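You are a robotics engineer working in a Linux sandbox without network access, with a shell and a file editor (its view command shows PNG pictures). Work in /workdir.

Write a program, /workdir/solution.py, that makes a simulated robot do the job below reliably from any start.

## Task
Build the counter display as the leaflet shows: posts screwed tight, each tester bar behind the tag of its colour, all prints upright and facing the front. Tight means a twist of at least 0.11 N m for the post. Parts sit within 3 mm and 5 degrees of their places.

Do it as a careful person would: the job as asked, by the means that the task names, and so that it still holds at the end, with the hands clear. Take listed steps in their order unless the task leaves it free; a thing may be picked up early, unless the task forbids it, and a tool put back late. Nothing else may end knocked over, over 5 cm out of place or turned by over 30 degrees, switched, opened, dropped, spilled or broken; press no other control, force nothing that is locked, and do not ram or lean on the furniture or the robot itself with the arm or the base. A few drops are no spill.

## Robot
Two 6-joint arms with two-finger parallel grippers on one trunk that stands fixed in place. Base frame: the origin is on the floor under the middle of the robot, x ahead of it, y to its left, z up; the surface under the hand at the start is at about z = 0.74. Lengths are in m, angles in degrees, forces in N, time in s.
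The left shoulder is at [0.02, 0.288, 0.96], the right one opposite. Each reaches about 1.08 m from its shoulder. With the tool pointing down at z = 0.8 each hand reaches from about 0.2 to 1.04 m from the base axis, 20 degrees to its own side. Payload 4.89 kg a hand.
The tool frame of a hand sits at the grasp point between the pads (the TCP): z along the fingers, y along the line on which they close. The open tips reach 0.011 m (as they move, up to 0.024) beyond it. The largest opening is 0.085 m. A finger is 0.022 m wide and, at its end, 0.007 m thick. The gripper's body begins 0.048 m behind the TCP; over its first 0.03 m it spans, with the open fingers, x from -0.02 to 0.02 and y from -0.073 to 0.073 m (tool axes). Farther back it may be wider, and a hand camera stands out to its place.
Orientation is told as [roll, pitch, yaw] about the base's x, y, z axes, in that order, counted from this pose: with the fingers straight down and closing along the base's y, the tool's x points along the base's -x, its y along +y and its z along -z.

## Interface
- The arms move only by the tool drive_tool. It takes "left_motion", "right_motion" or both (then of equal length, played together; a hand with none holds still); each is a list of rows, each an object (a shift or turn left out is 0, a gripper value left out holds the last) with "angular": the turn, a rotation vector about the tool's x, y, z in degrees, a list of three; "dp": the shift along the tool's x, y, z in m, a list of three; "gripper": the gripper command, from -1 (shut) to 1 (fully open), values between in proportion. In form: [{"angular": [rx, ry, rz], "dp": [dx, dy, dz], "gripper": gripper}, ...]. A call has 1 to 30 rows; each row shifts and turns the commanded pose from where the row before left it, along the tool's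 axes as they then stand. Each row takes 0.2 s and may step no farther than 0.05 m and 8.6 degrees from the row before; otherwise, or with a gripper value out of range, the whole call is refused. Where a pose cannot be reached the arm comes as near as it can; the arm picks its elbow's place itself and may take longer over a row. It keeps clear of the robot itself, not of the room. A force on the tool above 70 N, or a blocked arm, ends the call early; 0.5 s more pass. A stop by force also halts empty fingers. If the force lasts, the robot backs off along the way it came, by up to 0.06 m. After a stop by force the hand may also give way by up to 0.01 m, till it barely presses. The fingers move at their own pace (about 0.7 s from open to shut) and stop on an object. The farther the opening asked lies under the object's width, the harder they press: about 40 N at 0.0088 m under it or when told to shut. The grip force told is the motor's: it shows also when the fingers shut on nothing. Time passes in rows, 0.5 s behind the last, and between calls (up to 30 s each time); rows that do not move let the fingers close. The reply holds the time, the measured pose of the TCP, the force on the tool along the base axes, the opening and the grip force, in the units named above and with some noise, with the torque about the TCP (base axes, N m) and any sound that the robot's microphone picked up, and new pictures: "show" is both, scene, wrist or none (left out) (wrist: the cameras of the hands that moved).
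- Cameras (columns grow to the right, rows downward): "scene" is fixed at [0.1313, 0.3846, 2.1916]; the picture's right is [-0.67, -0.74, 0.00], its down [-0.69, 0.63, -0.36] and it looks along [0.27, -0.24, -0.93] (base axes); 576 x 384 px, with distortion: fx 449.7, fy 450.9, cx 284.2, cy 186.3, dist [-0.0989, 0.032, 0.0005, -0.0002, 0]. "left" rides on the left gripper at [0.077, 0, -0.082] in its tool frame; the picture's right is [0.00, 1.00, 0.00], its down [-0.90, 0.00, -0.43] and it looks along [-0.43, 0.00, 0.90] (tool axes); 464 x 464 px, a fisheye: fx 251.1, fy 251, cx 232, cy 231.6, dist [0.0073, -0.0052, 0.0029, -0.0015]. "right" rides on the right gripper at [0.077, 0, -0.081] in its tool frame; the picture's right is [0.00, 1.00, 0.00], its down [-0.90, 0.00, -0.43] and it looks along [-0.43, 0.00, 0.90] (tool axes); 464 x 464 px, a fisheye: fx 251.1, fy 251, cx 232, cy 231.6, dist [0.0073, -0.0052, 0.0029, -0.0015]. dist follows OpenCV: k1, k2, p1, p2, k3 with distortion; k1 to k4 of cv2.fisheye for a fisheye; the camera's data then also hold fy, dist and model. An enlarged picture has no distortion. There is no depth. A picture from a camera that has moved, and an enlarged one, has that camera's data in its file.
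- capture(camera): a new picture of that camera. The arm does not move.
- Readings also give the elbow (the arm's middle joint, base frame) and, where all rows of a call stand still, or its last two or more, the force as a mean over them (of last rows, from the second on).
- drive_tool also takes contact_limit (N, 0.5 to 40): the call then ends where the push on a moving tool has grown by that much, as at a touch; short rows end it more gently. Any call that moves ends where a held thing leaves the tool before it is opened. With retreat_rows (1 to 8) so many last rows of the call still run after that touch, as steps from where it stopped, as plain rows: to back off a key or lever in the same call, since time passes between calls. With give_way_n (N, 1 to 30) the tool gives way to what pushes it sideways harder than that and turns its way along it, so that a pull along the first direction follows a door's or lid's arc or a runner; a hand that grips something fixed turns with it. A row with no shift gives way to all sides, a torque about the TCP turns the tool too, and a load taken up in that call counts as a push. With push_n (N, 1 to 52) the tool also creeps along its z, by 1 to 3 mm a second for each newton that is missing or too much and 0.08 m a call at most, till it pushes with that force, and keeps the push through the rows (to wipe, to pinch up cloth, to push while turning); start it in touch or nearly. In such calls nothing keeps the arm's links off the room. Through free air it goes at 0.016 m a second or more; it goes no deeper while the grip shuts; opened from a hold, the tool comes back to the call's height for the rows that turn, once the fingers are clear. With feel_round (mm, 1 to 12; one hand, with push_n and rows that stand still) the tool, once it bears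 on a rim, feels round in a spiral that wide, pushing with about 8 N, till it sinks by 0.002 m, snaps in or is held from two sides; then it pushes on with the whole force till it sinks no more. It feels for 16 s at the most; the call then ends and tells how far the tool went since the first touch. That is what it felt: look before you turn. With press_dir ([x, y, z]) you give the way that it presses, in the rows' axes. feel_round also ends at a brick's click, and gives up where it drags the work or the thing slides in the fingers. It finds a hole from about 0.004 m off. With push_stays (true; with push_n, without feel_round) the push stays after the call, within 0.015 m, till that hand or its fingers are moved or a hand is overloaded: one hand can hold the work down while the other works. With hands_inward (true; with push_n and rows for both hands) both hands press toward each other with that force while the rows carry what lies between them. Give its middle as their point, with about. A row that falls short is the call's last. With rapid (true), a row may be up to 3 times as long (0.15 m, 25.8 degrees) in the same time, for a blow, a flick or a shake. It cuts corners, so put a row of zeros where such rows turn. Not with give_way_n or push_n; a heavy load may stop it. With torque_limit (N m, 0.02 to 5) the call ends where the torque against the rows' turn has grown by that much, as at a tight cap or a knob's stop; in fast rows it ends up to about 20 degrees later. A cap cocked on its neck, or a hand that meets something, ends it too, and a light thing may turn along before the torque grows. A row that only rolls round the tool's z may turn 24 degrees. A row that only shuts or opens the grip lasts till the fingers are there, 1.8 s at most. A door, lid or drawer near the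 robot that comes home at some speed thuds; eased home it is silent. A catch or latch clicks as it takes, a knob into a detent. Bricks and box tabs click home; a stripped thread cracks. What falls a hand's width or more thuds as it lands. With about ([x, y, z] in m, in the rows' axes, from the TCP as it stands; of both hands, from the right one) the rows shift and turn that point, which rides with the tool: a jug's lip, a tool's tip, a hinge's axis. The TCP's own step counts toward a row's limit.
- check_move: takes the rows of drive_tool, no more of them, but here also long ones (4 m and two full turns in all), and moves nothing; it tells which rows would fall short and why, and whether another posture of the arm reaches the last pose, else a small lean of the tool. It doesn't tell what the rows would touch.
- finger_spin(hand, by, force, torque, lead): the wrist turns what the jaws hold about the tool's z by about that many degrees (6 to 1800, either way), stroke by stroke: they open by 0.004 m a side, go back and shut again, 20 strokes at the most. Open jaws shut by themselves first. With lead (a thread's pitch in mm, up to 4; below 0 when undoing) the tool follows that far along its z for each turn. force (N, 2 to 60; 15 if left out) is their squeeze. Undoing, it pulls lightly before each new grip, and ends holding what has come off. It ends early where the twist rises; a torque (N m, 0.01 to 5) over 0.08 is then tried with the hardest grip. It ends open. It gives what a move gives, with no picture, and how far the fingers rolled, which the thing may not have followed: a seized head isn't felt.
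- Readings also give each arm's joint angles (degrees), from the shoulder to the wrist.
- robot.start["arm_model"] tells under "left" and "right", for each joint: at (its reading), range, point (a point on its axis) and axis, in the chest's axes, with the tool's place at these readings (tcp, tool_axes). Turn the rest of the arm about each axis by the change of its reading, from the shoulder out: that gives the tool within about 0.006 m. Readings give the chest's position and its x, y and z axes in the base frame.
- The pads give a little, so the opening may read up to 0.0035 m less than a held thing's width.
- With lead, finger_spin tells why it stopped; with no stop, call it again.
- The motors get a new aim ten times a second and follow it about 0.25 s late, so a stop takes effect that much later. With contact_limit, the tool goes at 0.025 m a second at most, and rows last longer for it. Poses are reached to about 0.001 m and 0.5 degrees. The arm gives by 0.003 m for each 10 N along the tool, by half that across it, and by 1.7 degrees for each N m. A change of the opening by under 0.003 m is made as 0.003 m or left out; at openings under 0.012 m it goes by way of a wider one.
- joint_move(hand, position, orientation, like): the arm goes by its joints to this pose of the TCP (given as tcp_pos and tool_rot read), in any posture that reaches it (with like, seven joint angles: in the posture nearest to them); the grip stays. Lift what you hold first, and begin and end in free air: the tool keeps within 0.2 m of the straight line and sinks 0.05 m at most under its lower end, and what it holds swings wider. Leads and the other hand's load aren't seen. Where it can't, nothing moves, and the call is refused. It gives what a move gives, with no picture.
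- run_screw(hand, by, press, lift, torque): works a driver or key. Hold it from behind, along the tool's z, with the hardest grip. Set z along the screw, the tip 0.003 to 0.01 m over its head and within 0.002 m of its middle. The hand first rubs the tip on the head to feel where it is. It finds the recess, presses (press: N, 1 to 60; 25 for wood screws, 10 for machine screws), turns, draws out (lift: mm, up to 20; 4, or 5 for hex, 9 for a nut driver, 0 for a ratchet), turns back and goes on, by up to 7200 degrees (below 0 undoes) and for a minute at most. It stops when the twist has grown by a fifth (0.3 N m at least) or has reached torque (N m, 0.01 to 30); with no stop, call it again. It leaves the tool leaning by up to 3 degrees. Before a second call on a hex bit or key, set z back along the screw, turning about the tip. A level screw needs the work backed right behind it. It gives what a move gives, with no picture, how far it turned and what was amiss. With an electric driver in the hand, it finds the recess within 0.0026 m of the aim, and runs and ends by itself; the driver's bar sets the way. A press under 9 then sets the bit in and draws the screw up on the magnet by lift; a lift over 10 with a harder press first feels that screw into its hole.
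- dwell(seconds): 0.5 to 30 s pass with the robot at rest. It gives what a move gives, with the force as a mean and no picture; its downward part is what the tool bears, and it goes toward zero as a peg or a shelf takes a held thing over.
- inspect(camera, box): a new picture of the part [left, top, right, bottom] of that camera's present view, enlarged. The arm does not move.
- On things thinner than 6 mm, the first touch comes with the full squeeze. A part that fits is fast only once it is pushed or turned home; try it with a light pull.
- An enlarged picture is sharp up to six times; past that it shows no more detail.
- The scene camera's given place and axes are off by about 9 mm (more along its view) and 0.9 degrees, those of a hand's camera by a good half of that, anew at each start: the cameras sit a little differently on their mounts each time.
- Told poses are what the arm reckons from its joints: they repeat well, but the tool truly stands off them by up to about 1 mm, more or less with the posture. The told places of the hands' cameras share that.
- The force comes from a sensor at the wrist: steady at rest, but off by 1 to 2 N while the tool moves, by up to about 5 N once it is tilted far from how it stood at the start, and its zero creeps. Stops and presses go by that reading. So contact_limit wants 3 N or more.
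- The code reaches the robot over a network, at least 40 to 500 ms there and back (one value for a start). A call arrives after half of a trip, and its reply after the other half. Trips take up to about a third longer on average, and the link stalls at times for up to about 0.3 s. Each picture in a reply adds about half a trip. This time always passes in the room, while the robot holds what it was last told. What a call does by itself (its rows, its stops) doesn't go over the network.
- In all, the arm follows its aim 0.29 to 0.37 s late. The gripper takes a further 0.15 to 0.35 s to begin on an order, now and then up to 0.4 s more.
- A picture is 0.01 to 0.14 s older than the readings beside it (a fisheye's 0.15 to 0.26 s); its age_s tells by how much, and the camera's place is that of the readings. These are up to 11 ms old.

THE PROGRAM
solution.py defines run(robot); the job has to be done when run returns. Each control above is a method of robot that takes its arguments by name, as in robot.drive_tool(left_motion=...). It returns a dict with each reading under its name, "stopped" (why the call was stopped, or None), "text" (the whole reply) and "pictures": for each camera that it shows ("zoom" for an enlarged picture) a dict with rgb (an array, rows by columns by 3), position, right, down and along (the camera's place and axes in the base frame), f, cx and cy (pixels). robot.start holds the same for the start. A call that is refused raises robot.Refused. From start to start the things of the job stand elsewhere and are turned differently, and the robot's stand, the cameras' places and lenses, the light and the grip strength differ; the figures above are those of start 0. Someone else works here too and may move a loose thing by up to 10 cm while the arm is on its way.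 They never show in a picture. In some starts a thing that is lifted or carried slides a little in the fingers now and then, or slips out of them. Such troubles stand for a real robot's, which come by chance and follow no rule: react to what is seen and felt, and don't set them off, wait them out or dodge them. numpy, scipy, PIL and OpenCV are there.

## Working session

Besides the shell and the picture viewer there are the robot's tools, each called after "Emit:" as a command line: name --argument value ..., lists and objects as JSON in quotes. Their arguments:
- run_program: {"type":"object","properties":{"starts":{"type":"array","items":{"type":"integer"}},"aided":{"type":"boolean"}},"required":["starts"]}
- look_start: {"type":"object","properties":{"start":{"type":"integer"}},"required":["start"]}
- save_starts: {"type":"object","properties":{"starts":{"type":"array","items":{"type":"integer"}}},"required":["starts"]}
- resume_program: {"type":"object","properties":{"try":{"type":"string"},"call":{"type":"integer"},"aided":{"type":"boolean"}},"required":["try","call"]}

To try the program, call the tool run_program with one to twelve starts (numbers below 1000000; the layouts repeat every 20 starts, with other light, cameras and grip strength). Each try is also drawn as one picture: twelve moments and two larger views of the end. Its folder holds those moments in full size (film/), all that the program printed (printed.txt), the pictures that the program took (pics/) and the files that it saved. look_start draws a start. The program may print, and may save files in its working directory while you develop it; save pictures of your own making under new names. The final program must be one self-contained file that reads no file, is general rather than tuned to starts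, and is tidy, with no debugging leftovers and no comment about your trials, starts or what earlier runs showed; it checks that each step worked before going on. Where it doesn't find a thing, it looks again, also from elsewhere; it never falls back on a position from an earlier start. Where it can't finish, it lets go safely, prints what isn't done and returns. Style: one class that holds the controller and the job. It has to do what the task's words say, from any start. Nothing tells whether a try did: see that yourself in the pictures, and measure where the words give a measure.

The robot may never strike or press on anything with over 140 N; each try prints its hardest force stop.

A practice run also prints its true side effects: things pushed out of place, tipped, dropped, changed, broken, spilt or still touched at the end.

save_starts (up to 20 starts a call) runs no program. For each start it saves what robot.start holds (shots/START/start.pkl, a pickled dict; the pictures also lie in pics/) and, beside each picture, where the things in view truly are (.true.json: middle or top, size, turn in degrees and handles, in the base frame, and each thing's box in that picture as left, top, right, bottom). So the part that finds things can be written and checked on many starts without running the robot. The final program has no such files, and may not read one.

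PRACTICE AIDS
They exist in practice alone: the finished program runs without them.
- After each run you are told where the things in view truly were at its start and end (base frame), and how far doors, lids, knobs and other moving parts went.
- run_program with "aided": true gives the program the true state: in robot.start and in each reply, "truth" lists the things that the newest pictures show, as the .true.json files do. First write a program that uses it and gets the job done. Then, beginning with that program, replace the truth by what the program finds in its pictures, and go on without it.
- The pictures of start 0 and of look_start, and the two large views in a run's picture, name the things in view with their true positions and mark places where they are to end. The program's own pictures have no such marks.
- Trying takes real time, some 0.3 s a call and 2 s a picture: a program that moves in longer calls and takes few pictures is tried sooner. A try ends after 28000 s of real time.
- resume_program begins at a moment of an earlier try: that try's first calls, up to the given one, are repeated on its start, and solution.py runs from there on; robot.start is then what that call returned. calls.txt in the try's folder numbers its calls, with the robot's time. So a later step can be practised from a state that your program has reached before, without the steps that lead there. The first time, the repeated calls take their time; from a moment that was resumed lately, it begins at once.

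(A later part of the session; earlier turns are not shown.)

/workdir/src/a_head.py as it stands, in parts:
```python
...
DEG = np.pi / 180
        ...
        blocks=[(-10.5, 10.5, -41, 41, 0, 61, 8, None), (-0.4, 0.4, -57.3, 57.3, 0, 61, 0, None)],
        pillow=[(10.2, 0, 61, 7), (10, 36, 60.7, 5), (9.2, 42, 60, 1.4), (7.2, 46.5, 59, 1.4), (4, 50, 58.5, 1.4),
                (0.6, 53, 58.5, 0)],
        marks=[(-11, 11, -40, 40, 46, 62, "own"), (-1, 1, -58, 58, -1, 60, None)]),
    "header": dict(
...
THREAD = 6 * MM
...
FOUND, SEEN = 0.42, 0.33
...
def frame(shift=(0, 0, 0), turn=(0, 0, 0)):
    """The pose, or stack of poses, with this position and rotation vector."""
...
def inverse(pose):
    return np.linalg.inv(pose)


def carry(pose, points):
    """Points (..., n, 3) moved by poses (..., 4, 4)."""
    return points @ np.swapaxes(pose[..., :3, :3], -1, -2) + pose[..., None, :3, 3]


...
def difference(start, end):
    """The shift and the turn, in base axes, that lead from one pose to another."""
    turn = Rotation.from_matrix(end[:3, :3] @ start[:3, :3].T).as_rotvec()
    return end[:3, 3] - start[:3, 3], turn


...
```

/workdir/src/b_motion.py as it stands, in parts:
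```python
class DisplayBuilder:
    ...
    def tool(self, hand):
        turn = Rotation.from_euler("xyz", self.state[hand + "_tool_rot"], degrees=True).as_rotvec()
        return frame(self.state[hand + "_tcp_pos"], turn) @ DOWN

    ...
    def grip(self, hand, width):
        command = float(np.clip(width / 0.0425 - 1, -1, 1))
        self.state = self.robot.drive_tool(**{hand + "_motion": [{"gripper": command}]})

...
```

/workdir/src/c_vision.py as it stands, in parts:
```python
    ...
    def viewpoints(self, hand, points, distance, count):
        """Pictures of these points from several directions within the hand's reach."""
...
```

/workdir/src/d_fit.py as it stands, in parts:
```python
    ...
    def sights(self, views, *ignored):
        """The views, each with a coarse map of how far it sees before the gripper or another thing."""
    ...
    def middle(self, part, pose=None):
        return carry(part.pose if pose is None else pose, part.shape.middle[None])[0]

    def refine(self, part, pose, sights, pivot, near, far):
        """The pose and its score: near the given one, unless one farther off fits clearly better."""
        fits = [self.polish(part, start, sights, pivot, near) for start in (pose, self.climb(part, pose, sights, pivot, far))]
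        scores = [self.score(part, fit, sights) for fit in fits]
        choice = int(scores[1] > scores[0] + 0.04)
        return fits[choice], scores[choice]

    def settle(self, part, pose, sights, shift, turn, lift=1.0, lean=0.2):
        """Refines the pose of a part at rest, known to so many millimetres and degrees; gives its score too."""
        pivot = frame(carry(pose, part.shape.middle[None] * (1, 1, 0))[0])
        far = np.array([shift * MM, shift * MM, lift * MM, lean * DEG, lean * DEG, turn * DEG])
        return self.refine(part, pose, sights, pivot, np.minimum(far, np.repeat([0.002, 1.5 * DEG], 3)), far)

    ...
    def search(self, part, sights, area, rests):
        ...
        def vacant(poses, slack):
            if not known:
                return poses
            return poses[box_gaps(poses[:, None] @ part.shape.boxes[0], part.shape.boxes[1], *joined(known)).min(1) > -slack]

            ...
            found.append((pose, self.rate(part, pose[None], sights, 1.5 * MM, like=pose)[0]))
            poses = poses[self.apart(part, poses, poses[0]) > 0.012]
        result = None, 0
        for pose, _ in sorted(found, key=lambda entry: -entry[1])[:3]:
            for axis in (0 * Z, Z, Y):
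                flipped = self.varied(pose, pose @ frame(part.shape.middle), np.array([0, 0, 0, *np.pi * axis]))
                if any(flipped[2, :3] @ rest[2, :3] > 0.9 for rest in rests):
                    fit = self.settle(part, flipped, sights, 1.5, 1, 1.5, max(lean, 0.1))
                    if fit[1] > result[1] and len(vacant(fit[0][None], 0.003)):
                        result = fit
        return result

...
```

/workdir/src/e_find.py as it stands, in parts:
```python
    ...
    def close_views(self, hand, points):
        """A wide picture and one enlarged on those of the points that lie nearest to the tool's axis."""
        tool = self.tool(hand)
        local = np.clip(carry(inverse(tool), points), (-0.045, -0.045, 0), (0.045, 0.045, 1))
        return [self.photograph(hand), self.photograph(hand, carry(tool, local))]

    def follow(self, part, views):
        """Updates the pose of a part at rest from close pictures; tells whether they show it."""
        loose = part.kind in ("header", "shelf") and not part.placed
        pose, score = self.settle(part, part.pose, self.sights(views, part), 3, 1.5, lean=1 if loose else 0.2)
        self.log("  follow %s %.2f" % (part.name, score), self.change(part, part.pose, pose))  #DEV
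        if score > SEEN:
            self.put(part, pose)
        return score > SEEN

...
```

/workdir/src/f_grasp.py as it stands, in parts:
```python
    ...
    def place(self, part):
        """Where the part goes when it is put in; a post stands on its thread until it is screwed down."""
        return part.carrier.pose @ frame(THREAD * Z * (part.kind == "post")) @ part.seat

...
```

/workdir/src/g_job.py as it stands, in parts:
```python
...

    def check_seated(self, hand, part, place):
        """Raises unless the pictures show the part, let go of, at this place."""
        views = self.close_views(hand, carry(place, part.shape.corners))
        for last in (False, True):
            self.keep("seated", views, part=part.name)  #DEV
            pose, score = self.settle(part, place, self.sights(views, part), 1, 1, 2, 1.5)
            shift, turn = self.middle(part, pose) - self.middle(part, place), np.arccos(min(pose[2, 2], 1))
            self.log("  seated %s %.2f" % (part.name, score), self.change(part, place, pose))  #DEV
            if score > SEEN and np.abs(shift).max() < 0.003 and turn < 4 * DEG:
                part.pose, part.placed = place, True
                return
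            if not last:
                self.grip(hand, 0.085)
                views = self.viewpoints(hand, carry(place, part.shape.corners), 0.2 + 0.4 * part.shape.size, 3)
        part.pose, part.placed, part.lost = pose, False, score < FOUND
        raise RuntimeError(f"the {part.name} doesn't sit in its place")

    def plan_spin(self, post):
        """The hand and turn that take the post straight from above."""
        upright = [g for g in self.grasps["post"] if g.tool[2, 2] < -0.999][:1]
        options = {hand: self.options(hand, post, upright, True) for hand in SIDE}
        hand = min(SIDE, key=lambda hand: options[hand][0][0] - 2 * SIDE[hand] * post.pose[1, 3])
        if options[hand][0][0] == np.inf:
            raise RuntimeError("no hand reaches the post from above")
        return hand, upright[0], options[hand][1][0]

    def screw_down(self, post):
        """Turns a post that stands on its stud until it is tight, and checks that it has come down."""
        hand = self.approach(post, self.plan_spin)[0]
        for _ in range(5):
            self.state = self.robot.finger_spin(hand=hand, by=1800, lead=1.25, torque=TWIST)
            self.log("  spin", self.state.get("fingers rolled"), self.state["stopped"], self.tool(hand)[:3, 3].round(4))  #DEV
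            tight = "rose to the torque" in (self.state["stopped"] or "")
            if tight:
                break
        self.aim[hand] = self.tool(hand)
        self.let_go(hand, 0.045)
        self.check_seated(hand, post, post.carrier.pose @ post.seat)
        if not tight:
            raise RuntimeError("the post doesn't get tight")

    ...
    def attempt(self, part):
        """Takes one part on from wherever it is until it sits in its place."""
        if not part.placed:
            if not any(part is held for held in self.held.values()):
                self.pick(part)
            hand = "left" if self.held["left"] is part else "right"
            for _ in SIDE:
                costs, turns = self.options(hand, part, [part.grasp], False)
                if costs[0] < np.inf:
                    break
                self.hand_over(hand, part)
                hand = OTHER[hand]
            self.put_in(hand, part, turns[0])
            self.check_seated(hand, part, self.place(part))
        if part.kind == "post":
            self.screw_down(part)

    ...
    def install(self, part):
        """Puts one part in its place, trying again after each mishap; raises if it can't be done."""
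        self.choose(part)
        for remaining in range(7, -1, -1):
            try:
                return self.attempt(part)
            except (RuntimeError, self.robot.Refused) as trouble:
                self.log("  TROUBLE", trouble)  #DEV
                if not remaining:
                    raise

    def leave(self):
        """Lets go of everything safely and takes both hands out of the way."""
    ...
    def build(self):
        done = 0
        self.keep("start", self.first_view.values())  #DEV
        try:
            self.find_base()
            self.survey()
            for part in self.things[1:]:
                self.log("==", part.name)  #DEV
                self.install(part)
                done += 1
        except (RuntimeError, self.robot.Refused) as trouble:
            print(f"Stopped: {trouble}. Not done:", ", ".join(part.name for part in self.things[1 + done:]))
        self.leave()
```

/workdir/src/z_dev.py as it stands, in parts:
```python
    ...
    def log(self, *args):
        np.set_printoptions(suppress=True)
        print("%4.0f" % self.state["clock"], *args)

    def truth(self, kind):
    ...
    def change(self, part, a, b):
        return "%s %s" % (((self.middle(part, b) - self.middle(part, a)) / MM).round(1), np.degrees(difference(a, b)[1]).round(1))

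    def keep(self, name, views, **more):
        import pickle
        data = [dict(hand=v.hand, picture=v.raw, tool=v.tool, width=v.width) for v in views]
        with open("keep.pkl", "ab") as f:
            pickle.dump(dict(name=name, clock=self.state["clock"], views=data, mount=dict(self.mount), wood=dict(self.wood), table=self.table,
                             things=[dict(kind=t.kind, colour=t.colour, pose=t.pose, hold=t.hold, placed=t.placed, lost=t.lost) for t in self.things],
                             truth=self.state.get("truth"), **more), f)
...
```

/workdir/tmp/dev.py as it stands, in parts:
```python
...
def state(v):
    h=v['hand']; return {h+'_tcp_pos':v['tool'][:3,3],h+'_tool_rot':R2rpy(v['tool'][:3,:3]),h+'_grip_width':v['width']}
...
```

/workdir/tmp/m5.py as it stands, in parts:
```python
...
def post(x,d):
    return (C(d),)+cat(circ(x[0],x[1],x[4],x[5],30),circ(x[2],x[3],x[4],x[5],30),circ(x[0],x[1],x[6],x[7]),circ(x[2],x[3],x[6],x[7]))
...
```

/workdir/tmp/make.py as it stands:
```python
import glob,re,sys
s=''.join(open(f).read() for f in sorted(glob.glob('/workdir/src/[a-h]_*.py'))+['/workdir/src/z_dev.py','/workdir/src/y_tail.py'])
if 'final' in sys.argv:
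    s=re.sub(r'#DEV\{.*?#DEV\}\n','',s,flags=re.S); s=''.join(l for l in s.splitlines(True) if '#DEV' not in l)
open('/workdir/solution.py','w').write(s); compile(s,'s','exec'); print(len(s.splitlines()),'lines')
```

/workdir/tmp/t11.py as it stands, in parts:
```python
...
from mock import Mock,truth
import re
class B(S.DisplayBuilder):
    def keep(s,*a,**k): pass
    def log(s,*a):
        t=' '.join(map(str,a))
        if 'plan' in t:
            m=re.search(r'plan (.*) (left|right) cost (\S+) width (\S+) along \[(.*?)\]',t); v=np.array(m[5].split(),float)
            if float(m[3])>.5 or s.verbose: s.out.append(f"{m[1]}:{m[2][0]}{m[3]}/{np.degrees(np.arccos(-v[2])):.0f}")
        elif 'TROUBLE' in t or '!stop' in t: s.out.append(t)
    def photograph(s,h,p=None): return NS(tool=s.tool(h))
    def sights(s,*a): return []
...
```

View /workdir/tmp/a.png

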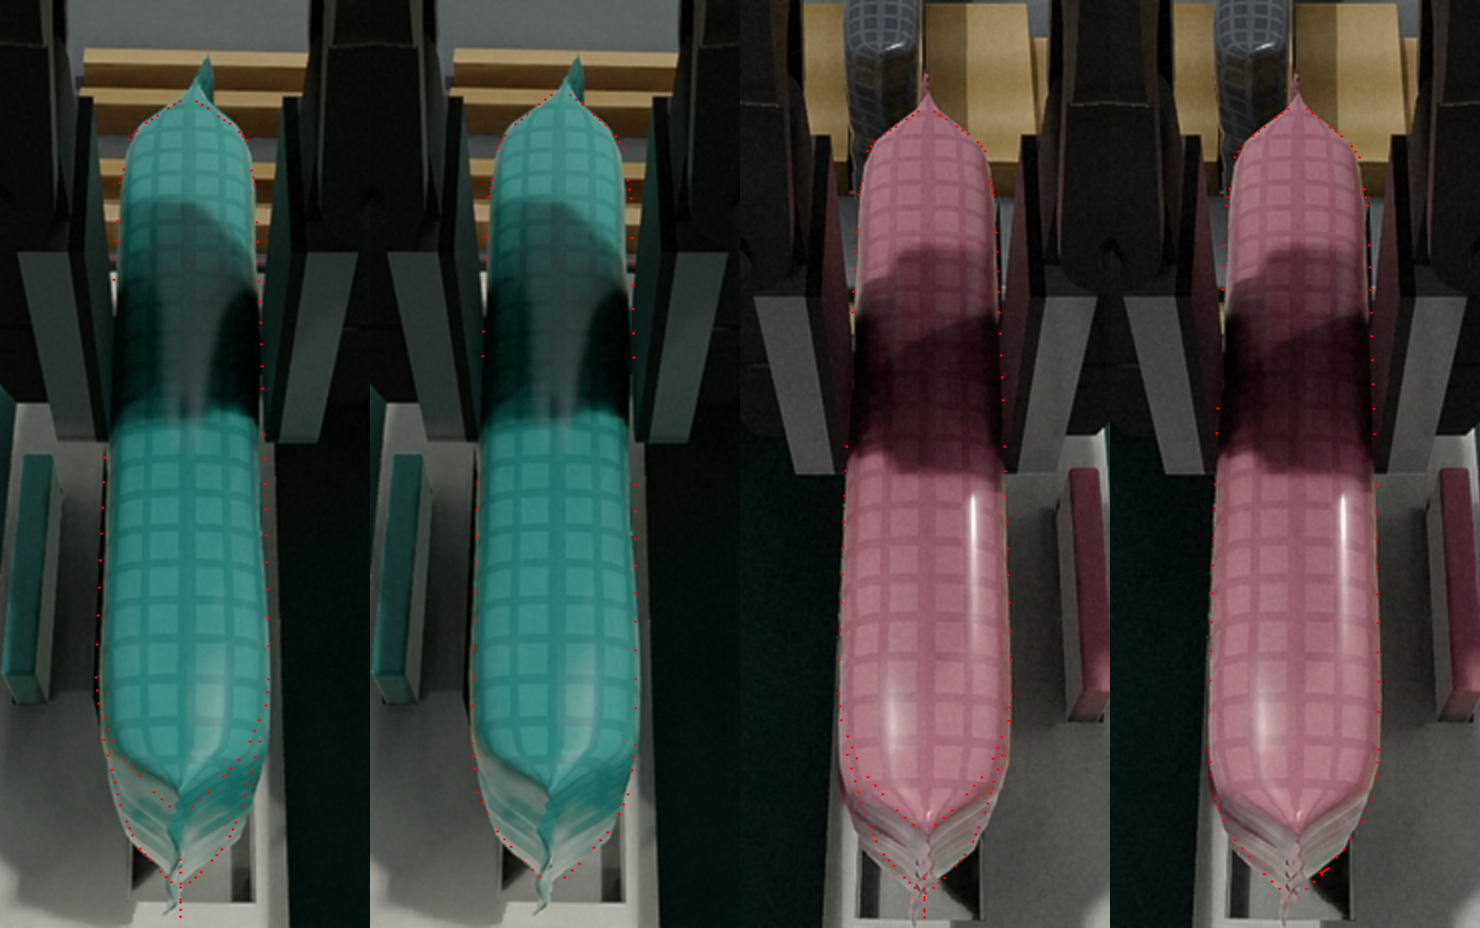

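```bash
cd /workdir/src; python - <<'E'
p='a_head.py'; s=open(p).read()
a=s.index("        pillow=[("); b=s.index("        marks=[(-11, 11, -40")
s=s[:a]+'''        pillow=[(10, 0, 61.2, 7), (10, 36, 60.7, 3.5), (9.2, 42, 59.3, 1.4), (7.7, 46.8, 58.4, 1.4),
                (4.2, 50, 58.6, 1.3), (1.5, 52.3, 58.7, 0)],
'''+s[b:]
open(p,'w').write(s)
p='d_fit.py'; s=open(p).read()
s=s.replace('''        choice = int(scores[1] > scores[0] + 0.04)
''','''        choice = int(scores[1] > scores[0] + 0.03 + 0.013 * np.linalg.norm(difference(*fits)[1]) / DEG)
''')
s=s.replace('''                    if fit[1] > result[1] and len(vacant(fit[0][None], 0.003)):''','''                    sunk = carry(fit[0], part.shape.corners)[:, 2].min() < self.table - 0.007
                    if fit[1] > result[1] and len(vacant(fit[0][None], 0.003)) and (part is self.base or not sunk):''')
open(p,'w').write(s)
p='e_find.py'; s=open(p).read()
s=s.replace("self.sights(views, part), 3, 1.5, lean=1 if loose else 0.2)","self.sights(views, part), 3, 1.5, 1.3, 1 if loose else 0.2)")
s=s.replace('''        local = np.clip(carry(inverse(tool), points), (-0.045, -0.045, 0), (0.045, 0.045, 1))''','''        local = np.clip(carry(inverse(tool), points), (-0.06, -0.045, 0), (0.055, 0.045, 1))''')
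s=s.replace('''        tool = self.tool(hand)
        near = np.array''','''        tool = views[-1].tool
        near = np.array''')
open(p,'w').write(s)
p='g_job.py'; s=open(p).read()
a=s.index("    def check_seated("); b=s.index("    def plan_spin(")
s=s[:a]+'''    def check_seated(self, hand, part, raised):
        """Raises unless the pictures show the part, let go of, at its place or so far above it."""
        seat = frame(raised * Z) @ part.seat
        part.pose, part.placed = part.carrier.pose @ seat, True
        views = self.close_views(hand, carry(part.pose, part.shape.corners))
        for doubt in (1, 3):
            self.keep("seated", views, part=part.name)  #DEV
            self.follow(part.carrier, views)
            pose, score = self.settle(part, part.pose, self.sights(views, part), doubt, doubt, 1.5 * doubt, 1.5 * doubt)
            self.log("  seated %s %.2f" % (part.name, score), self.change(part, part.pose, pose))  #DEV
            shift = self.middle(part, pose) - self.middle(part)
            if score > SEEN and np.abs(shift).max() < 0.0028 and pose[2, 2] > np.cos(3.5 * DEG):
                return
            if doubt == 1:
                self.grip(hand, 0.085)
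                views = self.viewpoints(hand, carry(part.pose, part.shape.corners), 0.2 + 0.4 * part.shape.size, 3)
        part.pose, part.placed, part.lost = pose, False, score < SEEN
        raise RuntimeError(f"the {part.name} doesn't sit in its place")

'''+s[b:]
s=s.replace("self.check_seated(hand, post, post.carrier.pose @ post.seat)","self.check_seated(hand, post, 0)")
s=s.replace("self.check_seated(hand, part, self.place(part))",'self.check_seated(hand, part, THREAD * (part.kind == "post"))')
s=s.replace('''                self.log("  TROUBLE", trouble)  #DEV
''','''                self.log("  TROUBLE", trouble)  #DEV
                self.troubles = getattr(self, "troubles", 0) + 1 + 2 * ("nowhere" in str(trouble))  #DEV
                if self.troubles > 4: raise  #DEV
''')
s=s.replace('''        self.leave()
''','''        self.leave()
        self.finish()  #DEV
''')
open(p,'w').write(s)
p='z_dev.py'; s=open(p).read()
s=s.replace('''        print("%4.0f" % self.state["clock"], *args)
''','''        import re
        text = re.sub(r" +", " ", " ".join(map(str, args))).replace("[ ", "[").replace(" ]", "]")
        self.lines = getattr(self, "lines", []) + [text]
        with open("log.txt", "a") as f:
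            print("%4.0f" % self.state["clock"], text, file=f)

    def finish(self):
        import time
        print("cpu %.0f pecks %d" % (time.process_time(), sum("peck" in l for l in self.lines)), *[l for l in self.lines if "TROUBLE" in l or "!stop" in l][:6])
''')
open(p,'w').write(s)
E
cd ../tmp; python make.py
```

```text
1349 lines
```

Emit:
run_program --starts '[41,45,48]'

```text
start 41: the program ran to its end; ended at 784 s after 202 calls; force stops 0; side effects: none; picture: runs/020_start41/film.png
truly, at the start (base frame, m): stepped cheek middle [0.507, 0.425, 0.801], turned -84.0 degrees; stepped cheek middle [0.512, 0.378, 0.801], turned -84.0 degrees; display shelf middle [0.488, 0.586, 0.757], turned 6.0 degrees; tester soap bar middle [0.449, -0.125, 0.78], turned -90.0 degrees; scent tag middle [0.561, -0.226, 0.763], turned -90.0 degrees; tester soap bar middle [0.561, -0.125, 0.78], turned -90.0 degrees; scent tag middle [0.449, -0.226, 0.763], turned -90.0 degrees; display shelf middle [0.498, 0.499, 0.757], turned 6.0 degrees; tester soap bar middle [0.505, -0.125, 0.78], turned -90.0 degrees; scent tag middle [0.393, -0.226, 0.763], turned -90.0 degrees; tester soap bar middle [0.393, -0.125, 0.78], turned -90.0 degrees; scent tag middle [0.505, -0.226, 0.763], turned -90.0 degrees; header sign middle [0.71, -0.148, 0.791], turned -134.0 degrees; post middle [0.408, -0.293, 0.851], turned 90.0 degrees; post middle [0.488, -0.293, 0.851], turned 90.0 degrees; goods board middle [0.508, -0.185, 0.751], turned -90.0 degrees
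truly, at the end (base frame, m): stepped cheek middle [0.52, -0.006, 0.797], turned -90.0 degrees; stepped cheek middle [0.521, 0.266, 0.797], turned -90.0 degrees; display shelf middle [0.556, 0.13, 0.843], turned -90.0 degrees; tester soap bar middle [0.449, -0.125, 0.78], turned -90.0 degrees; scent tag middle [0.463, 0.193, 0.794], turned -90.0 degrees; tester soap bar middle [0.561, -0.125, 0.78], turned -90.0 degrees; scent tag middle [0.463, 0.066, 0.794], turned -90.0 degrees; display shelf middle [0.483, 0.13, 0.783], turned -90.0 degrees; tester soap bar middle [0.505, -0.125, 0.78], turned -90.0 degrees; scent tag middle [0.393, -0.226, 0.763], turned -90.0 degrees; tester soap bar middle [0.393, -0.125, 0.78], turned -90.0 degrees; scent tag middle [0.505, -0.226, 0.763], turned -90.0 degrees; header sign middle [0.71, -0.149, 0.791], turned -134.0 degrees; post middle [0.625, 0.02, 0.861], turned 104.0 degrees; post middle [0.625, 0.24, 0.861], turned 156.0 degrees; shelf board middle [0.499, 0.493, 0.75], turned -84.0 degrees
Stopped: no hand can take the charcoal tag to its place. Not done: charcoal tag, oat tag, mint bar, rose bar, charcoal bar, oat bar, header
cpu 155 pecks 8  TROUBLE no hand can take the charcoal tag to its place  TROUBLE no hand can take the charcoal tag to its place  TROUBLE no hand can take the charcoal tag to its place  TROUBLE no hand can take the charcoal tag to its place  TROUBLE no hand can take the charcoal tag to its place

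start 45: the program ran to its end; ended at 817 s after 247 calls; force stops 0; side effects: none; picture: runs/020_start45/film.png
truly, at the start (base frame, m): stepped cheek middle [0.694, 0.261, 0.801], turned -87.0 degrees; stepped cheek middle [0.696, 0.214, 0.801], turned -87.0 degrees; display shelf middle [0.685, 0.423, 0.757], turned 3.0 degrees; tester soap bar middle [0.649, -0.275, 0.78], turned -90.0 degrees; scent tag middle [0.761, -0.376, 0.763], turned -90.0 degrees; tester soap bar middle [0.761, -0.275, 0.78], turned -90.0 degrees; scent tag middle [0.649, -0.376, 0.763], turned -90.0 degrees; display shelf middle [0.69, 0.335, 0.757], turned 3.0 degrees; tester soap bar middle [0.705, -0.275, 0.78], turned -90.0 degrees; scent tag middle [0.593, -0.376, 0.763], turned -90.0 degrees; tester soap bar middle [0.593, -0.275, 0.78], turned -90.0 degrees; scent tag middle [0.705, -0.376, 0.763], turned -90.0 degrees; header sign middle [0.941, -0.301, 0.785], turned -93.0 degrees; post middle [0.608, -0.443, 0.851], turned 90.0 degrees; post middle [0.688, -0.443, 0.851], turned 90.0 degrees; display base middle [0.743, -0.02, 0.756], turned -90.0 degrees
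truly, at the end (base frame, m): stepped cheek middle [0.72, -0.156, 0.797], turned -90.0 degrees; stepped cheek middle [0.72, 0.116, 0.797], turned -90.0 degrees; display shelf middle [0.756, -0.021, 0.843], turned -90.0 degrees; tester soap bar middle [0.649, -0.275, 0.78], turned -90.0 degrees; scent tag middle [0.662, 0.043, 0.794], turned -90.0 degrees; tester soap bar middle [0.761, -0.275, 0.78], turned -90.0 degrees; scent tag middle [0.662, -0.085, 0.794], turned -90.0 degrees; display shelf middle [0.682, -0.021, 0.783], turned -90.0 degrees; tester soap bar middle [0.705, -0.275, 0.78], turned -90.0 degrees; scent tag middle [0.593, -0.376, 0.763], turned -90.0 degrees; tester soap bar middle [0.593, -0.275, 0.78], turned -90.0 degrees; scent tag middle [0.705, -0.376, 0.763], turned -90.0 degrees; header sign middle [0.941, -0.301, 0.785], turned -93.0 degrees; post middle [0.824, -0.13, 0.861], turned 156.0 degrees; post middle [0.825, 0.09, 0.861], turned 128.0 degrees
Stopped: no hand can take the charcoal tag to its place. Not done: charcoal tag, oat tag, mint bar, rose bar, charcoal bar, oat bar, header
cpu 179 pecks 17  TROUBLE no hand can take the charcoal tag to its place  TROUBLE no hand can take the charcoal tag to its place  TROUBLE no hand can take the charcoal tag to its place  TROUBLE no hand can take the charcoal tag to its place  TROUBLE no hand can take the charcoal tag to its place

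start 48: the program ran to its end; ended at 1254 s after 418 calls; force stops 0; side effects: none; picture: runs/020_start48/film.png
truly, at the start (base frame, m): stepped cheek middle [0.653, 0.318, 0.801], turned -92.0 degrees; stepped cheek middle [0.652, 0.271, 0.801], turned -92.0 degrees; display shelf middle [0.658, 0.48, 0.757], turned -2.0 degrees; tester soap bar middle [0.599, -0.175, 0.78], turned -90.0 degrees; scent tag middle [0.711, -0.276, 0.763], turned -90.0 degrees; tester soap bar middle [0.711, -0.175, 0.78], turned -90.0 degrees; scent tag middle [0.599, -0.276, 0.763], turned -90.0 degrees; display shelf middle [0.655, 0.392, 0.757], turned -2.0 degrees; tester soap bar middle [0.655, -0.175, 0.78], turned -90.0 degrees; scent tag middle [0.543, -0.276, 0.763], turned -90.0 degrees; tester soap bar middle [0.543, -0.175, 0.78], turned -90.0 degrees; scent tag middle [0.655, -0.276, 0.763], turned -90.0 degrees; header sign middle [0.896, -0.258, 0.749], turned 95.0 degrees; post middle [0.558, -0.343, 0.851], turned 90.0 degrees; post middle [0.638, -0.343, 0.851], turned 90.0 degrees; display base middle [0.693, 0.08, 0.756], turned -90.0 degrees
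truly, at the end (base frame, m): stepped cheek middle [0.671, -0.056, 0.797], turned -90.0 degrees; stepped cheek middle [0.672, 0.216, 0.797], turned -90.0 degrees; display shelf middle [0.708, 0.08, 0.843], turned -90.0 degrees; tester soap bar middle [0.646, 0.142, 0.81], turned -90.0 degrees; scent tag middle [0.615, 0.143, 0.794], turned -90.0 degrees; tester soap bar middle [0.645, 0.015, 0.81], turned -90.0 degrees; scent tag middle [0.615, 0.015, 0.794], turned -91.0 degrees; display shelf middle [0.635, 0.08, 0.783], turned -90.0 degrees; tester soap bar middle [0.72, 0.142, 0.87], turned -90.0 degrees; scent tag middle [0.688, 0.144, 0.854], turned -90.0 degrees; tester soap bar middle [0.72, 0.014, 0.87], turned -90.0 degrees; scent tag middle [0.688, 0.016, 0.854], turned -91.0 degrees; header sign middle [0.495, 0.348, 0.793], turned 90.0 degrees; post middle [0.775, -0.03, 0.861], turned 101.0 degrees; post middle [0.775, 0.19, 0.861], turned 93.0 degrees; shelf board middle [0.655, 0.386, 0.75], turned -92.0 degrees
Stopped: the base is nowhere to be seen. Not done: header
cpu 227 pecks 21  TROUBLE the base is nowhere to be seen  TROUBLE the header can't be lined up with its place  TROUBLE the base is nowhere to be seen
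```

```bash
cd /workdir; ls; ls runs | tail -20; wc -l src/*.py; cat src/a_head.py
```

```text
pics
runs
shots
solution.py
src
start0
tmp
013_start0
014_start0
015_start0
015_start3
016_start21
016_start24
016_start28
016_start32
016_start33
016_start35
016_start36
016_start37
017_start28
017_start32
017_start36
018_start0
019_start0
020_start41
020_start45
020_start48
  322 src/a_head.py
  172 src/b_motion.py
   82 src/c_vision.py
   16 src/collect.py
  256 src/d_fit.py
  130 src/e_find.py
  186 src/f_grasp.py
  164 src/g_job.py
    4 src/y_tail.py
   33 src/z_dev.py
 1365 total
"""Builds the counter display: cheeks, posts, shelves, tags, tester bars and header.

Parts are found by fitting their shapes to the hand cameras' pictures. A pose is a 4 x 4
matrix in the robot's base frame. A part's own frame has its origin under its middle, x to
the back of the finished display, y to the left and z up. Shapes are given in millimetres.
"""
import itertools
from types import SimpleNamespace as Record

import cv2
import numpy as np
from scipy.spatial.transform import Rotation

MM = 0.001
DEG = np.pi / 180
X, Y, Z = np.eye(3)
SIDE = {"left": 1, "right": -1}
OTHER = {"left": "right", "right": "left"}
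DOWN = np.diag([-1.0, 1.0, -1.0, 1.0])
LENS = np.array([0.077, 0.0, -0.082])
HUB = {"left": np.array([0.06, 0.42, 0.96]), "right": np.array([0.06, -0.42, 0.96])}
PARKING = {"left": (0.38, 0.36, 1.1), "right": (0.38, -0.45, 1.1)}

# A colour is a stretch in (log red/green, log blue/green), a slack round it and a range of
# log brightness, all counted from the table's wood.
COLOURS = {
    "teal": ((-0.38, 0.21), (-1.3, 0.17), 0.08, -2.0, 0.1),
    "white": ((-0.11, 0.19), (-0.14, 0.25), 0.05, -0.15, 1.0),
    "wood": ((0.06, -0.12), (0.35, -0.5), 0.08, -1.8, -0.25),
    "mint": ((-0.5, 0.18), (-1.1, 0.2), 0.09, -0.9, 0.3),
    "rose": ((0.1, 0.3), (0.3, 0.38), 0.07, -1.1, 0.2),
    "oat": ((-0.05, 0.04), (-0.03, -0.04), 0.05, -0.7, 0.3),
    "charcoal": ((-0.13, 0.24), (-0.18, 0.33), 0.05, -2.5, -0.55),
}

# blocks: x, y and z range, rounding, colour.  rods: x, y, z range, radius, colour.
# pockets: x and y range, z.  holes: x, y, z, radius.  marks: x, y and z range, colour.
# pillow: x, y, z and rounding along one long edge of a pack, from its middle to its fin.
SHAPES = {
    "base": dict(
        blocks=[(-104, 104, -155, 155, 0, 18, 0, "teal")],
        rods=[(82, y, 18, 31, 4, None) for y in (110, -110)],
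        pockets=[(-88.5, 44.5, y - 5.5, y + 5.5, 18) for y in (136, -136)]),
    "cheek": dict(
        blocks=[(4, 66, -5, 5, 0, 88, 0.6, "wood"), (-66, 4, -5, 5, 0, 28, 0.6, "wood")],
        rods=[(36, 0, 88, 101, 3.5, None), (-36, 0, 28, 41, 3.5, None)]),
    "post": dict(rods=[(0, 0, 0, 190, 11, "wood"), (0, 0, 190, 205, 3.5, None)]),
    "shelf": dict(
        blocks=[(-28, 28, -146, 146, 0, 18, 0, "white")],
        pockets=[(-0.4, 22.2, y - 59.4, y + 59.4, 18) for y in (64, -64)]
        + [(-23.5, -16.7, y - 23.5, y + 23.5, 18) for y in (64, -64)],
        holes=[(0, y, 18, 3.9) for y in (136, -136)],
        marks=[(-29, -27, -146, 146, 0, 18, None)]),
    "tag": dict(blocks=[(-3, 3, -23, 23, 0, 27, 0.6, "own")], marks=[(-4, 4, -24, 24, 0, 14, None)]),
    "bar": dict(
        blocks=[(-10.5, 10.5, -41, 41, 0, 61, 8, None), (-0.4, 0.4, -57.3, 57.3, 0, 61, 0, None)],
        pillow=[(10, 0, 61.2, 7), (10, 36, 60.7, 3.5), (9.2, 42, 59.3, 1.4), (7.7, 46.8, 58.4, 1.4),
                (4.2, 50, 58.6, 1.3), (1.5, 52.3, 58.7, 0)],
        marks=[(-11, 11, -40, 40, 46, 62, "own"), (-1, 1, -58, 58, -1, 60, None)]),
    "header": dict(
        blocks=[(-13, 13, -124, 124, 0, 12, 0, "teal"), (-3, 3, -95, 95, 12, 91, 0, "teal")],
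        holes=[(0, y, 12, 4.7) for y in (110, -110)],
        marks=[(-2.9, 4, -96, 96, 13, 92, "white")]),
}

# The leaflet's order: kind, colour, index of the part that carries it (0 is the base), place on that.
LEAFLET = [
    ("cheek", None, 0, (-22, 136, 6)), ("cheek", None, 0, (-22, -136, 6)),
    ("post", None, 0, (82, 110, 18)), ("post", None, 0, (82, -110, 18)),
    ("shelf", None, 0, (-58, 0, 34)), ("shelf", None, 0, (14, 0, 94)),
    ("tag", "mint", 5, (-20.1, 64, 7)), ("tag", "rose", 5, (-20.1, -64, 7)),
    ("tag", "charcoal", 6, (-20.1, 64, 7)), ("tag", "oat", 6, (-20.1, -64, 7)),
    ("bar", "mint", 5, (10.9, 64, 6)), ("bar", "rose", 5, (10.9, -64, 6)),
    ("bar", "charcoal", 6, (10.9, 64, 6)), ("bar", "oat", 6, (10.9, -64, 6)),
    ("header", None, 0, (82, 0, 208)),
]
THREAD = 6 * MM
TWIST = 0.17

# How deep a part goes into its seat, and its play there in x and y.
FITS = {"cheek": (12, 0.6, 0.6), "post": (7, 0.8, 0.8), "shelf": (14, 1.2, 1.2),
        "tag": (11, 0.4, 0.5), "bar": (12, 0.8, 1.8), "header": (15, 1.8, 1.8)}

# Ways to take a part, the best first: closing axis, width, point for the pads to cover.
GRASPS = {
    "cheek": [(Y, 10, (22, 0, 72)), (X, 62, (35, 0, 55))],
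    "post": [(Y, 22, (0, 0, 162)), (Y, 22, (0, 0, 100))],
    "shelf": [(X, 56, (0, y, 11)) for y in (0, 45, -45)] + [(Z, 18, (x, 0, 9)) for x in (20, -20)],
    "tag": [(X, 6, (0, 0, 22.5)), (Y, 46, (0, 0, 12))],
    "bar": [(X, 21, (0, 0, 52))] + [(Z, 61, (0, y, 30.5)) for y in (28, -28)],
    "header": [(X, 6, (0, y, 70)) for y in (0, 55, -55)] + [(Z, 12, (x, 0, 6)) for x in (9, -9)],
}

# How a part that doesn't stand upright may lie, as turns in degrees.
LYING = {"base": [], "cheek": [90 * X, -90 * X], "post": [90 * X], "shelf": [90 * Y, -90 * Y, 180 * Y],
         "tag": [90 * Y], "bar": [90 * Y], "header": [97 * Y, -97 * Y]}

# Stretches of the table round the base (x and y range) and the parts that are sought there first.
ZONES = [((-250, 150, 160, 560), ("shelf", "cheek")), ((-230, 100, -500, -170), ("post", "bar", "tag")),
         ((0, 350, -500, -100), ("header",)), ((-330, -110, -220, 220), ()), ((110, 330, -200, 160), ())]

# Spaces round the base that the hands keep out of: the wall, the leaflet and the shop's stock.
KEEP_OUT = [(-900, 900, 620, 900, 0, 1500), (165, 600, 80, 620, 0, 280), (-300, 600, -900, -520, 0, 90)]

FOUND, SEEN = 0.42, 0.33
STANDOFF = 0.07


def frame(shift=(0, 0, 0), turn=(0, 0, 0)):
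    """The pose, or stack of poses, with this position and rotation vector."""
    shift, turn = np.broadcast_arrays(np.asarray(shift, float), np.asarray(turn, float))
    pose = np.tile(np.eye(4), shift.shape[:-1] + (1, 1))
    rotation = Rotation.from_rotvec(turn.reshape(-1, 3).copy()).as_matrix()
    pose[..., :3, :3] = rotation.reshape(shift.shape + (3,))
    pose[..., :3, 3] = shift
    return pose


def from_axes(x, y, z, origin=(0, 0, 0)):
    pose = np.eye(4)
    pose[:3] = np.column_stack([x, y, z, origin])
    return pose


def inverse(pose):
    return np.linalg.inv(pose)


def carry(pose, points):
    """Points (..., n, 3) moved by poses (..., 4, 4)."""
    return points @ np.swapaxes(pose[..., :3, :3], -1, -2) + pose[..., None, :3, 3]


def unit(vectors):
    return vectors / (np.linalg.norm(vectors, axis=-1, keepdims=True) + 1e-12)


def difference(start, end):
    """The shift and the turn, in base axes, that lead from one pose to another."""
    turn = Rotation.from_matrix(end[:3, :3] @ start[:3, :3].T).as_rotvec()
    return end[:3, 3] - start[:3, 3], turn


def between(start, end, shares):
    """Poses at these shares of the straight way from one pose to another."""
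    shift, turn = difference(start, end)
    shares = np.asarray(shares, float)[..., None]
    poses = frame(turn=shares * turn) @ start
    poses[..., :3, 3] = start[:3, 3] + shares * shift
    return poses


def boxes_of(ranges, scale=MM):
    """Boxes (pose of the middle, half sizes) for rows of x, y and z ranges."""
    ranges = np.array(ranges, float).reshape(-1, 3, 2) * scale
    return frame(ranges.mean(2)), np.abs(ranges[..., 1] - ranges[..., 0]) / 2


def joined(groups):
    return tuple(np.concatenate(column) for column in zip(*groups))


def box_gaps(poses, half, others, other_half):
    """Least gap between each of the boxes (..., n) and any of the other boxes (m)."""
    flat = poses.reshape(-1, 4, 4)
    half = np.broadcast_to(half, poses.shape[:-2] + (3,)).reshape(-1, 3)
    back = inverse(others)
    middles = carry(back, flat[:, :3, 3])
    rough = np.linalg.norm(np.maximum(np.abs(middles) - other_half[:, None], 0), axis=2)
    j, i = np.nonzero(rough - np.linalg.norm(half, axis=1) < 0.03)
    own = np.swapaxes(back[j, :3, :3] @ flat[i, :3, :3], 1, 2)
    crossed = np.cross(np.eye(3)[:, None], own[:, None]).reshape(-1, 9, 3) + 1e-7 * Z
    axes = np.concatenate([np.broadcast_to(np.eye(3), own.shape), own, unit(crossed)], 1)
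    apart = (np.abs(axes @ middles[j, i][..., None]) - np.abs(axes) @ other_half[j][..., None]
             - np.abs(axes @ np.swapaxes(own, 1, 2)) @ half[i][..., None])
    gaps = np.full(len(flat), 0.03)
    np.minimum.at(gaps, i, apart[..., 0].max(1, initial=-1))
    return gaps.reshape(poses.shape[:-2])


def ray_box(origins, rays, pose, half):
    """How far the rays run till they meet the box; infinite where they miss it."""
    start = (origins - pose[:3, 3]) @ pose[:3, :3]
    rays = rays @ pose[:3, :3] + 1e-12
    low, high = (-half - start) / rays, (half - start) / rays
    enter, leave = np.minimum(low, high).max(-1), np.maximum(low, high).min(-1)
    return np.where((enter < leave) & (leave > 0), enter, np.inf)


def fingertip(width):
    """How far the fingertips reach beyond the TCP at this opening."""
    return np.sqrt(0.0575 ** 2 - (width / 2 - 0.0055) ** 2) - 0.033


def gripper_boxes(width):
    """The gripper in its tool frame; the last box is its camera."""
    pad, tip = width / 2 / MM, fingertip(width) / MM
    knuckle, wide = pad + 31, 62 + 0.28 * pad
    finger = [(11, pad, pad + 7.5, tip - 6, tip), (11, pad, pad + 14.5, tip - 43, tip - 6),
              (14, pad + 2, knuckle, tip - 53, tip - 43),
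              (15, pad + 2, (knuckle + wide) / 2, tip - 72, tip - 53),
              (19, 10, wide, -78 - 0.4 * pad, tip - 72)]
    return boxes_of([(-x, x, s * a, s * b, c, d) for x, a, b, c, d in finger for s in (1, -1)]
                    + [(-20, 20, -38, 38, -100, -48), (-36, 36, -36, 36, -200, -95),
                       (-58, -30, -18, 18, -125, -84), (66, 100, -20, 20, -118, -80)])


def make_shape(blocks=(), rods=(), pockets=(), holes=(), pillow=(), marks=()):
    """Samples of a shape's edges and coloured faces, and the boxes that it fills."""
    edges, skin = [], []
    ranges = [b[:6] for b in blocks] + [(x - r, x + r, y - r, y + r, a, b) for x, y, a, b, r, _ in rods]
    limits = np.array(ranges, float).reshape(-1, 3, 2)
    pitch = max(np.ptp(limits) / 30, 2.5)

    def spaced(start, end, least=3):
        count = max(least, int(np.linalg.norm(end - start) / pitch))
        return start + (np.arange(count)[:, None] + 1) / (count + 1) * (end - start)

    def buried(point, own):
        inside = ((point > limits[..., 0]) & (point < limits[..., 1])).all(1)
        return np.delete(inside, own).any()

    def line(start, end, first, second, radius=0, own=-1):
        for point in spaced(start, end):
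            rim = point + radius * unit(first + second)
            if own < 0 or not any(buried(rim + s * (first - second), own) for s in (1, -1)):
                edges.append((point, unit(end - start), first, second, radius, own))

    def around(count):
        return [np.cos(a) * X + np.sin(a) * Y for a in np.arange(count) * 2 * np.pi / count]

    def paint(point, normal, colour, own):
        for mark in marks:
            if (mark[0:6:2] <= point).all() and (point <= mark[1:6:2]).all():
                colour = mark[6]
        if colour and not buried(point + normal, own):
            skin.append((point, normal, colour))

    for own, (*_, radius, colour) in enumerate(blocks):
        middle, half = limits[own].mean(1), np.ptp(limits[own], axis=1) / 2
        for (a, b, c), s in itertools.product([(X, Y, Z), (Y, Z, X), (Z, X, Y)], (1, -1)):
            for t in (1, -1) if colour else ():
                corner, run = middle + (s * a + t * b) * (half - radius), c * (half - radius)
                line(corner - run, corner + run, s * a, t * b, radius, own)
            inner = np.maximum(half - radius, half / 2)
            for u, v in itertools.product(spaced(-b * inner, b * inner, 1), spaced(-c * inner, c * inner, 1)):
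                paint(middle + s * a * half + u + v, s * a, colour, own)
    for own, (x, y, low, high, radius, colour) in enumerate(rods, len(blocks)):
        foot, head = np.array([x, y, low], float), np.array([x, y, high], float)
        for out in around(4):
            line(foot, head, out, np.cross(Z, out), radius, own)
        for out in around(20 if colour else 0):
            edges += [(end + radius * out, np.cross(Z, out), up, out, 0, own) for end, up in ((foot, -Z), (head, Z))]
            for point in spaced(foot, head)[::3]:
                paint(point + radius * out, out, colour, own)
    for x0, x1, y0, y1, z in pockets:
        corners = np.array([(x0, y0, z), (x1, y0, z), (x1, y1, z), (x0, y1, z)], float)
        for start, end in zip(corners, np.roll(corners, -1, 0)):
            line(start, end, Z, np.cross(Z, unit(end - start)))
    for sx, sy, sz in itertools.product((1, -1), repeat=3) if pillow else ():
        middle = limits[0].mean(1)
        knots = (np.array(pillow)[:, :3] - middle) * (sx, sy, sz) + middle
        for start, end, (*_, radius) in zip(knots, knots[1:], pillow):
            along = unit(end - start)
            out, up = unit(np.cross(along, Z)) * sx * sy, unit(np.cross(X, along)) * sy * sz
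            edges += [(point - radius * (out + up), along, up, out, radius, int(radius < 2)) for point in spaced(start, end)]
            if start[1] and sz > 0:
                edges += [(point - 2 * out, Z, before, out, 2, 1)
                          for point in spaced(start * (1, 1, 0) + 6 * Z, start - 6 * Z)[::2]]
            before = out
        fin = middle + sy * limits[1, 1, 1] * Y
        edges += [(fin + (sx + 2) * sz * z * Z, Z, unit(X + 0.1 * sy * Y), unit(0.1 * sy * Y - X), 0, 1) for z in (6, 9)]
    for x, y, z, radius in holes:
        edges += [((x, y, z) + radius * out, np.cross(Z, out), Z, -out, 0, -1) for out in around(8)]

    order = np.random.default_rng(0).permutation
    point, along, first, second, radius, owner = map(np.array, zip(*[edges[i] for i in order(len(edges))]))
    spot, facing, colour = map(np.array, zip(*[skin[i] for i in order(len(skin))[:120]]))
    corners = np.array(list(itertools.chain(*[itertools.product(*limit) for limit in limits]))) * MM
    return Record(point=point * MM, along=along, first=first, second=second, radius=radius * MM, owner=owner,
                  spot=spot * MM, facing=facing, colour=colour, boxes=boxes_of(ranges), corners=corners,
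                  middle=(corners.min(0) + corners.max(0)) / 2, size=np.linalg.norm(np.ptp(corners, axis=0)))


def make_grasps(shape, ways):
    """Tool poses in the part's frame, from all sides and to several depths, with their widths and costs."""
    grasps = []
    for rank, (axis, width, anchor) in enumerate(ways):
        alongs = carry(frame(turn=np.arange(0, 360, 15)[:, None] * DEG * axis), np.roll(axis, 1)[None])[:, 0]
        poses, half = gripper_boxes((width + 3) * MM)
        for along, past, closing in itertools.product(alongs, (8, 4.5, 1.5), (axis, -axis)):
            origin = np.multiply(anchor, MM) + (past * MM - fingertip(width * MM)) * along
            tool = from_axes(np.cross(closing, along), closing, along, origin)
            if box_gaps(tool @ poses, half, *shape.boxes).min() > MM:
                grasps.append(Record(tool=tool, width=width * MM, cost=min(rank, 1) + (8 - past) * 0.12))
    return grasps


def project(view, points, camera=None):
    """Pixels of points, and the points' distances from the camera."""
    camera = view.camera if camera is None else camera
    local = (points - camera[:3, 3]) @ camera[:3, :3]
    across = np.hypot(local[..., 0], local[..., 1]) + 1e-9
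    if view.lens is None:
        scale = 1 / np.maximum(local[..., 2], 1e-3)
    else:
        angle = np.arctan2(across, local[..., 2])
        scale = angle * np.polyval(view.lens, angle * angle) / across
    return local[..., :2] * scale[..., None] * view.focal + view.centre, np.hypot(across, local[..., 2])


def outline(shape, poses, eye, count=None):
    """Where the shape's edges lie as seen from the eye, which show, and which are its silhouette."""
    point, first, second, radius = (a[:count] for a in (shape.point, shape.first, shape.second, shape.radius))
    eyes = np.einsum("...ji,...j->...i", poses[..., :3, :3], eye - poses[..., :3, 3])
    a = eyes @ first.T - (point * first).sum(1) - radius / 2
    b = eyes @ second.T - (point * second).sum(1) - radius / 2
    rim = (a > 0) != (b > 0)
    out = unit(np.where(rim, np.abs(b), 1)[..., None] * first + np.where(rim, np.abs(a), 1)[..., None] * second)
    back = np.swapaxes(poses[..., :3, :3], -1, -2)
    shows = rim | ((a > 0) & (radius < 1.5 * MM))
    return carry(poses, point + radius[:, None] * out), shape.along[:count] @ back, out @ back, shows, rim
```

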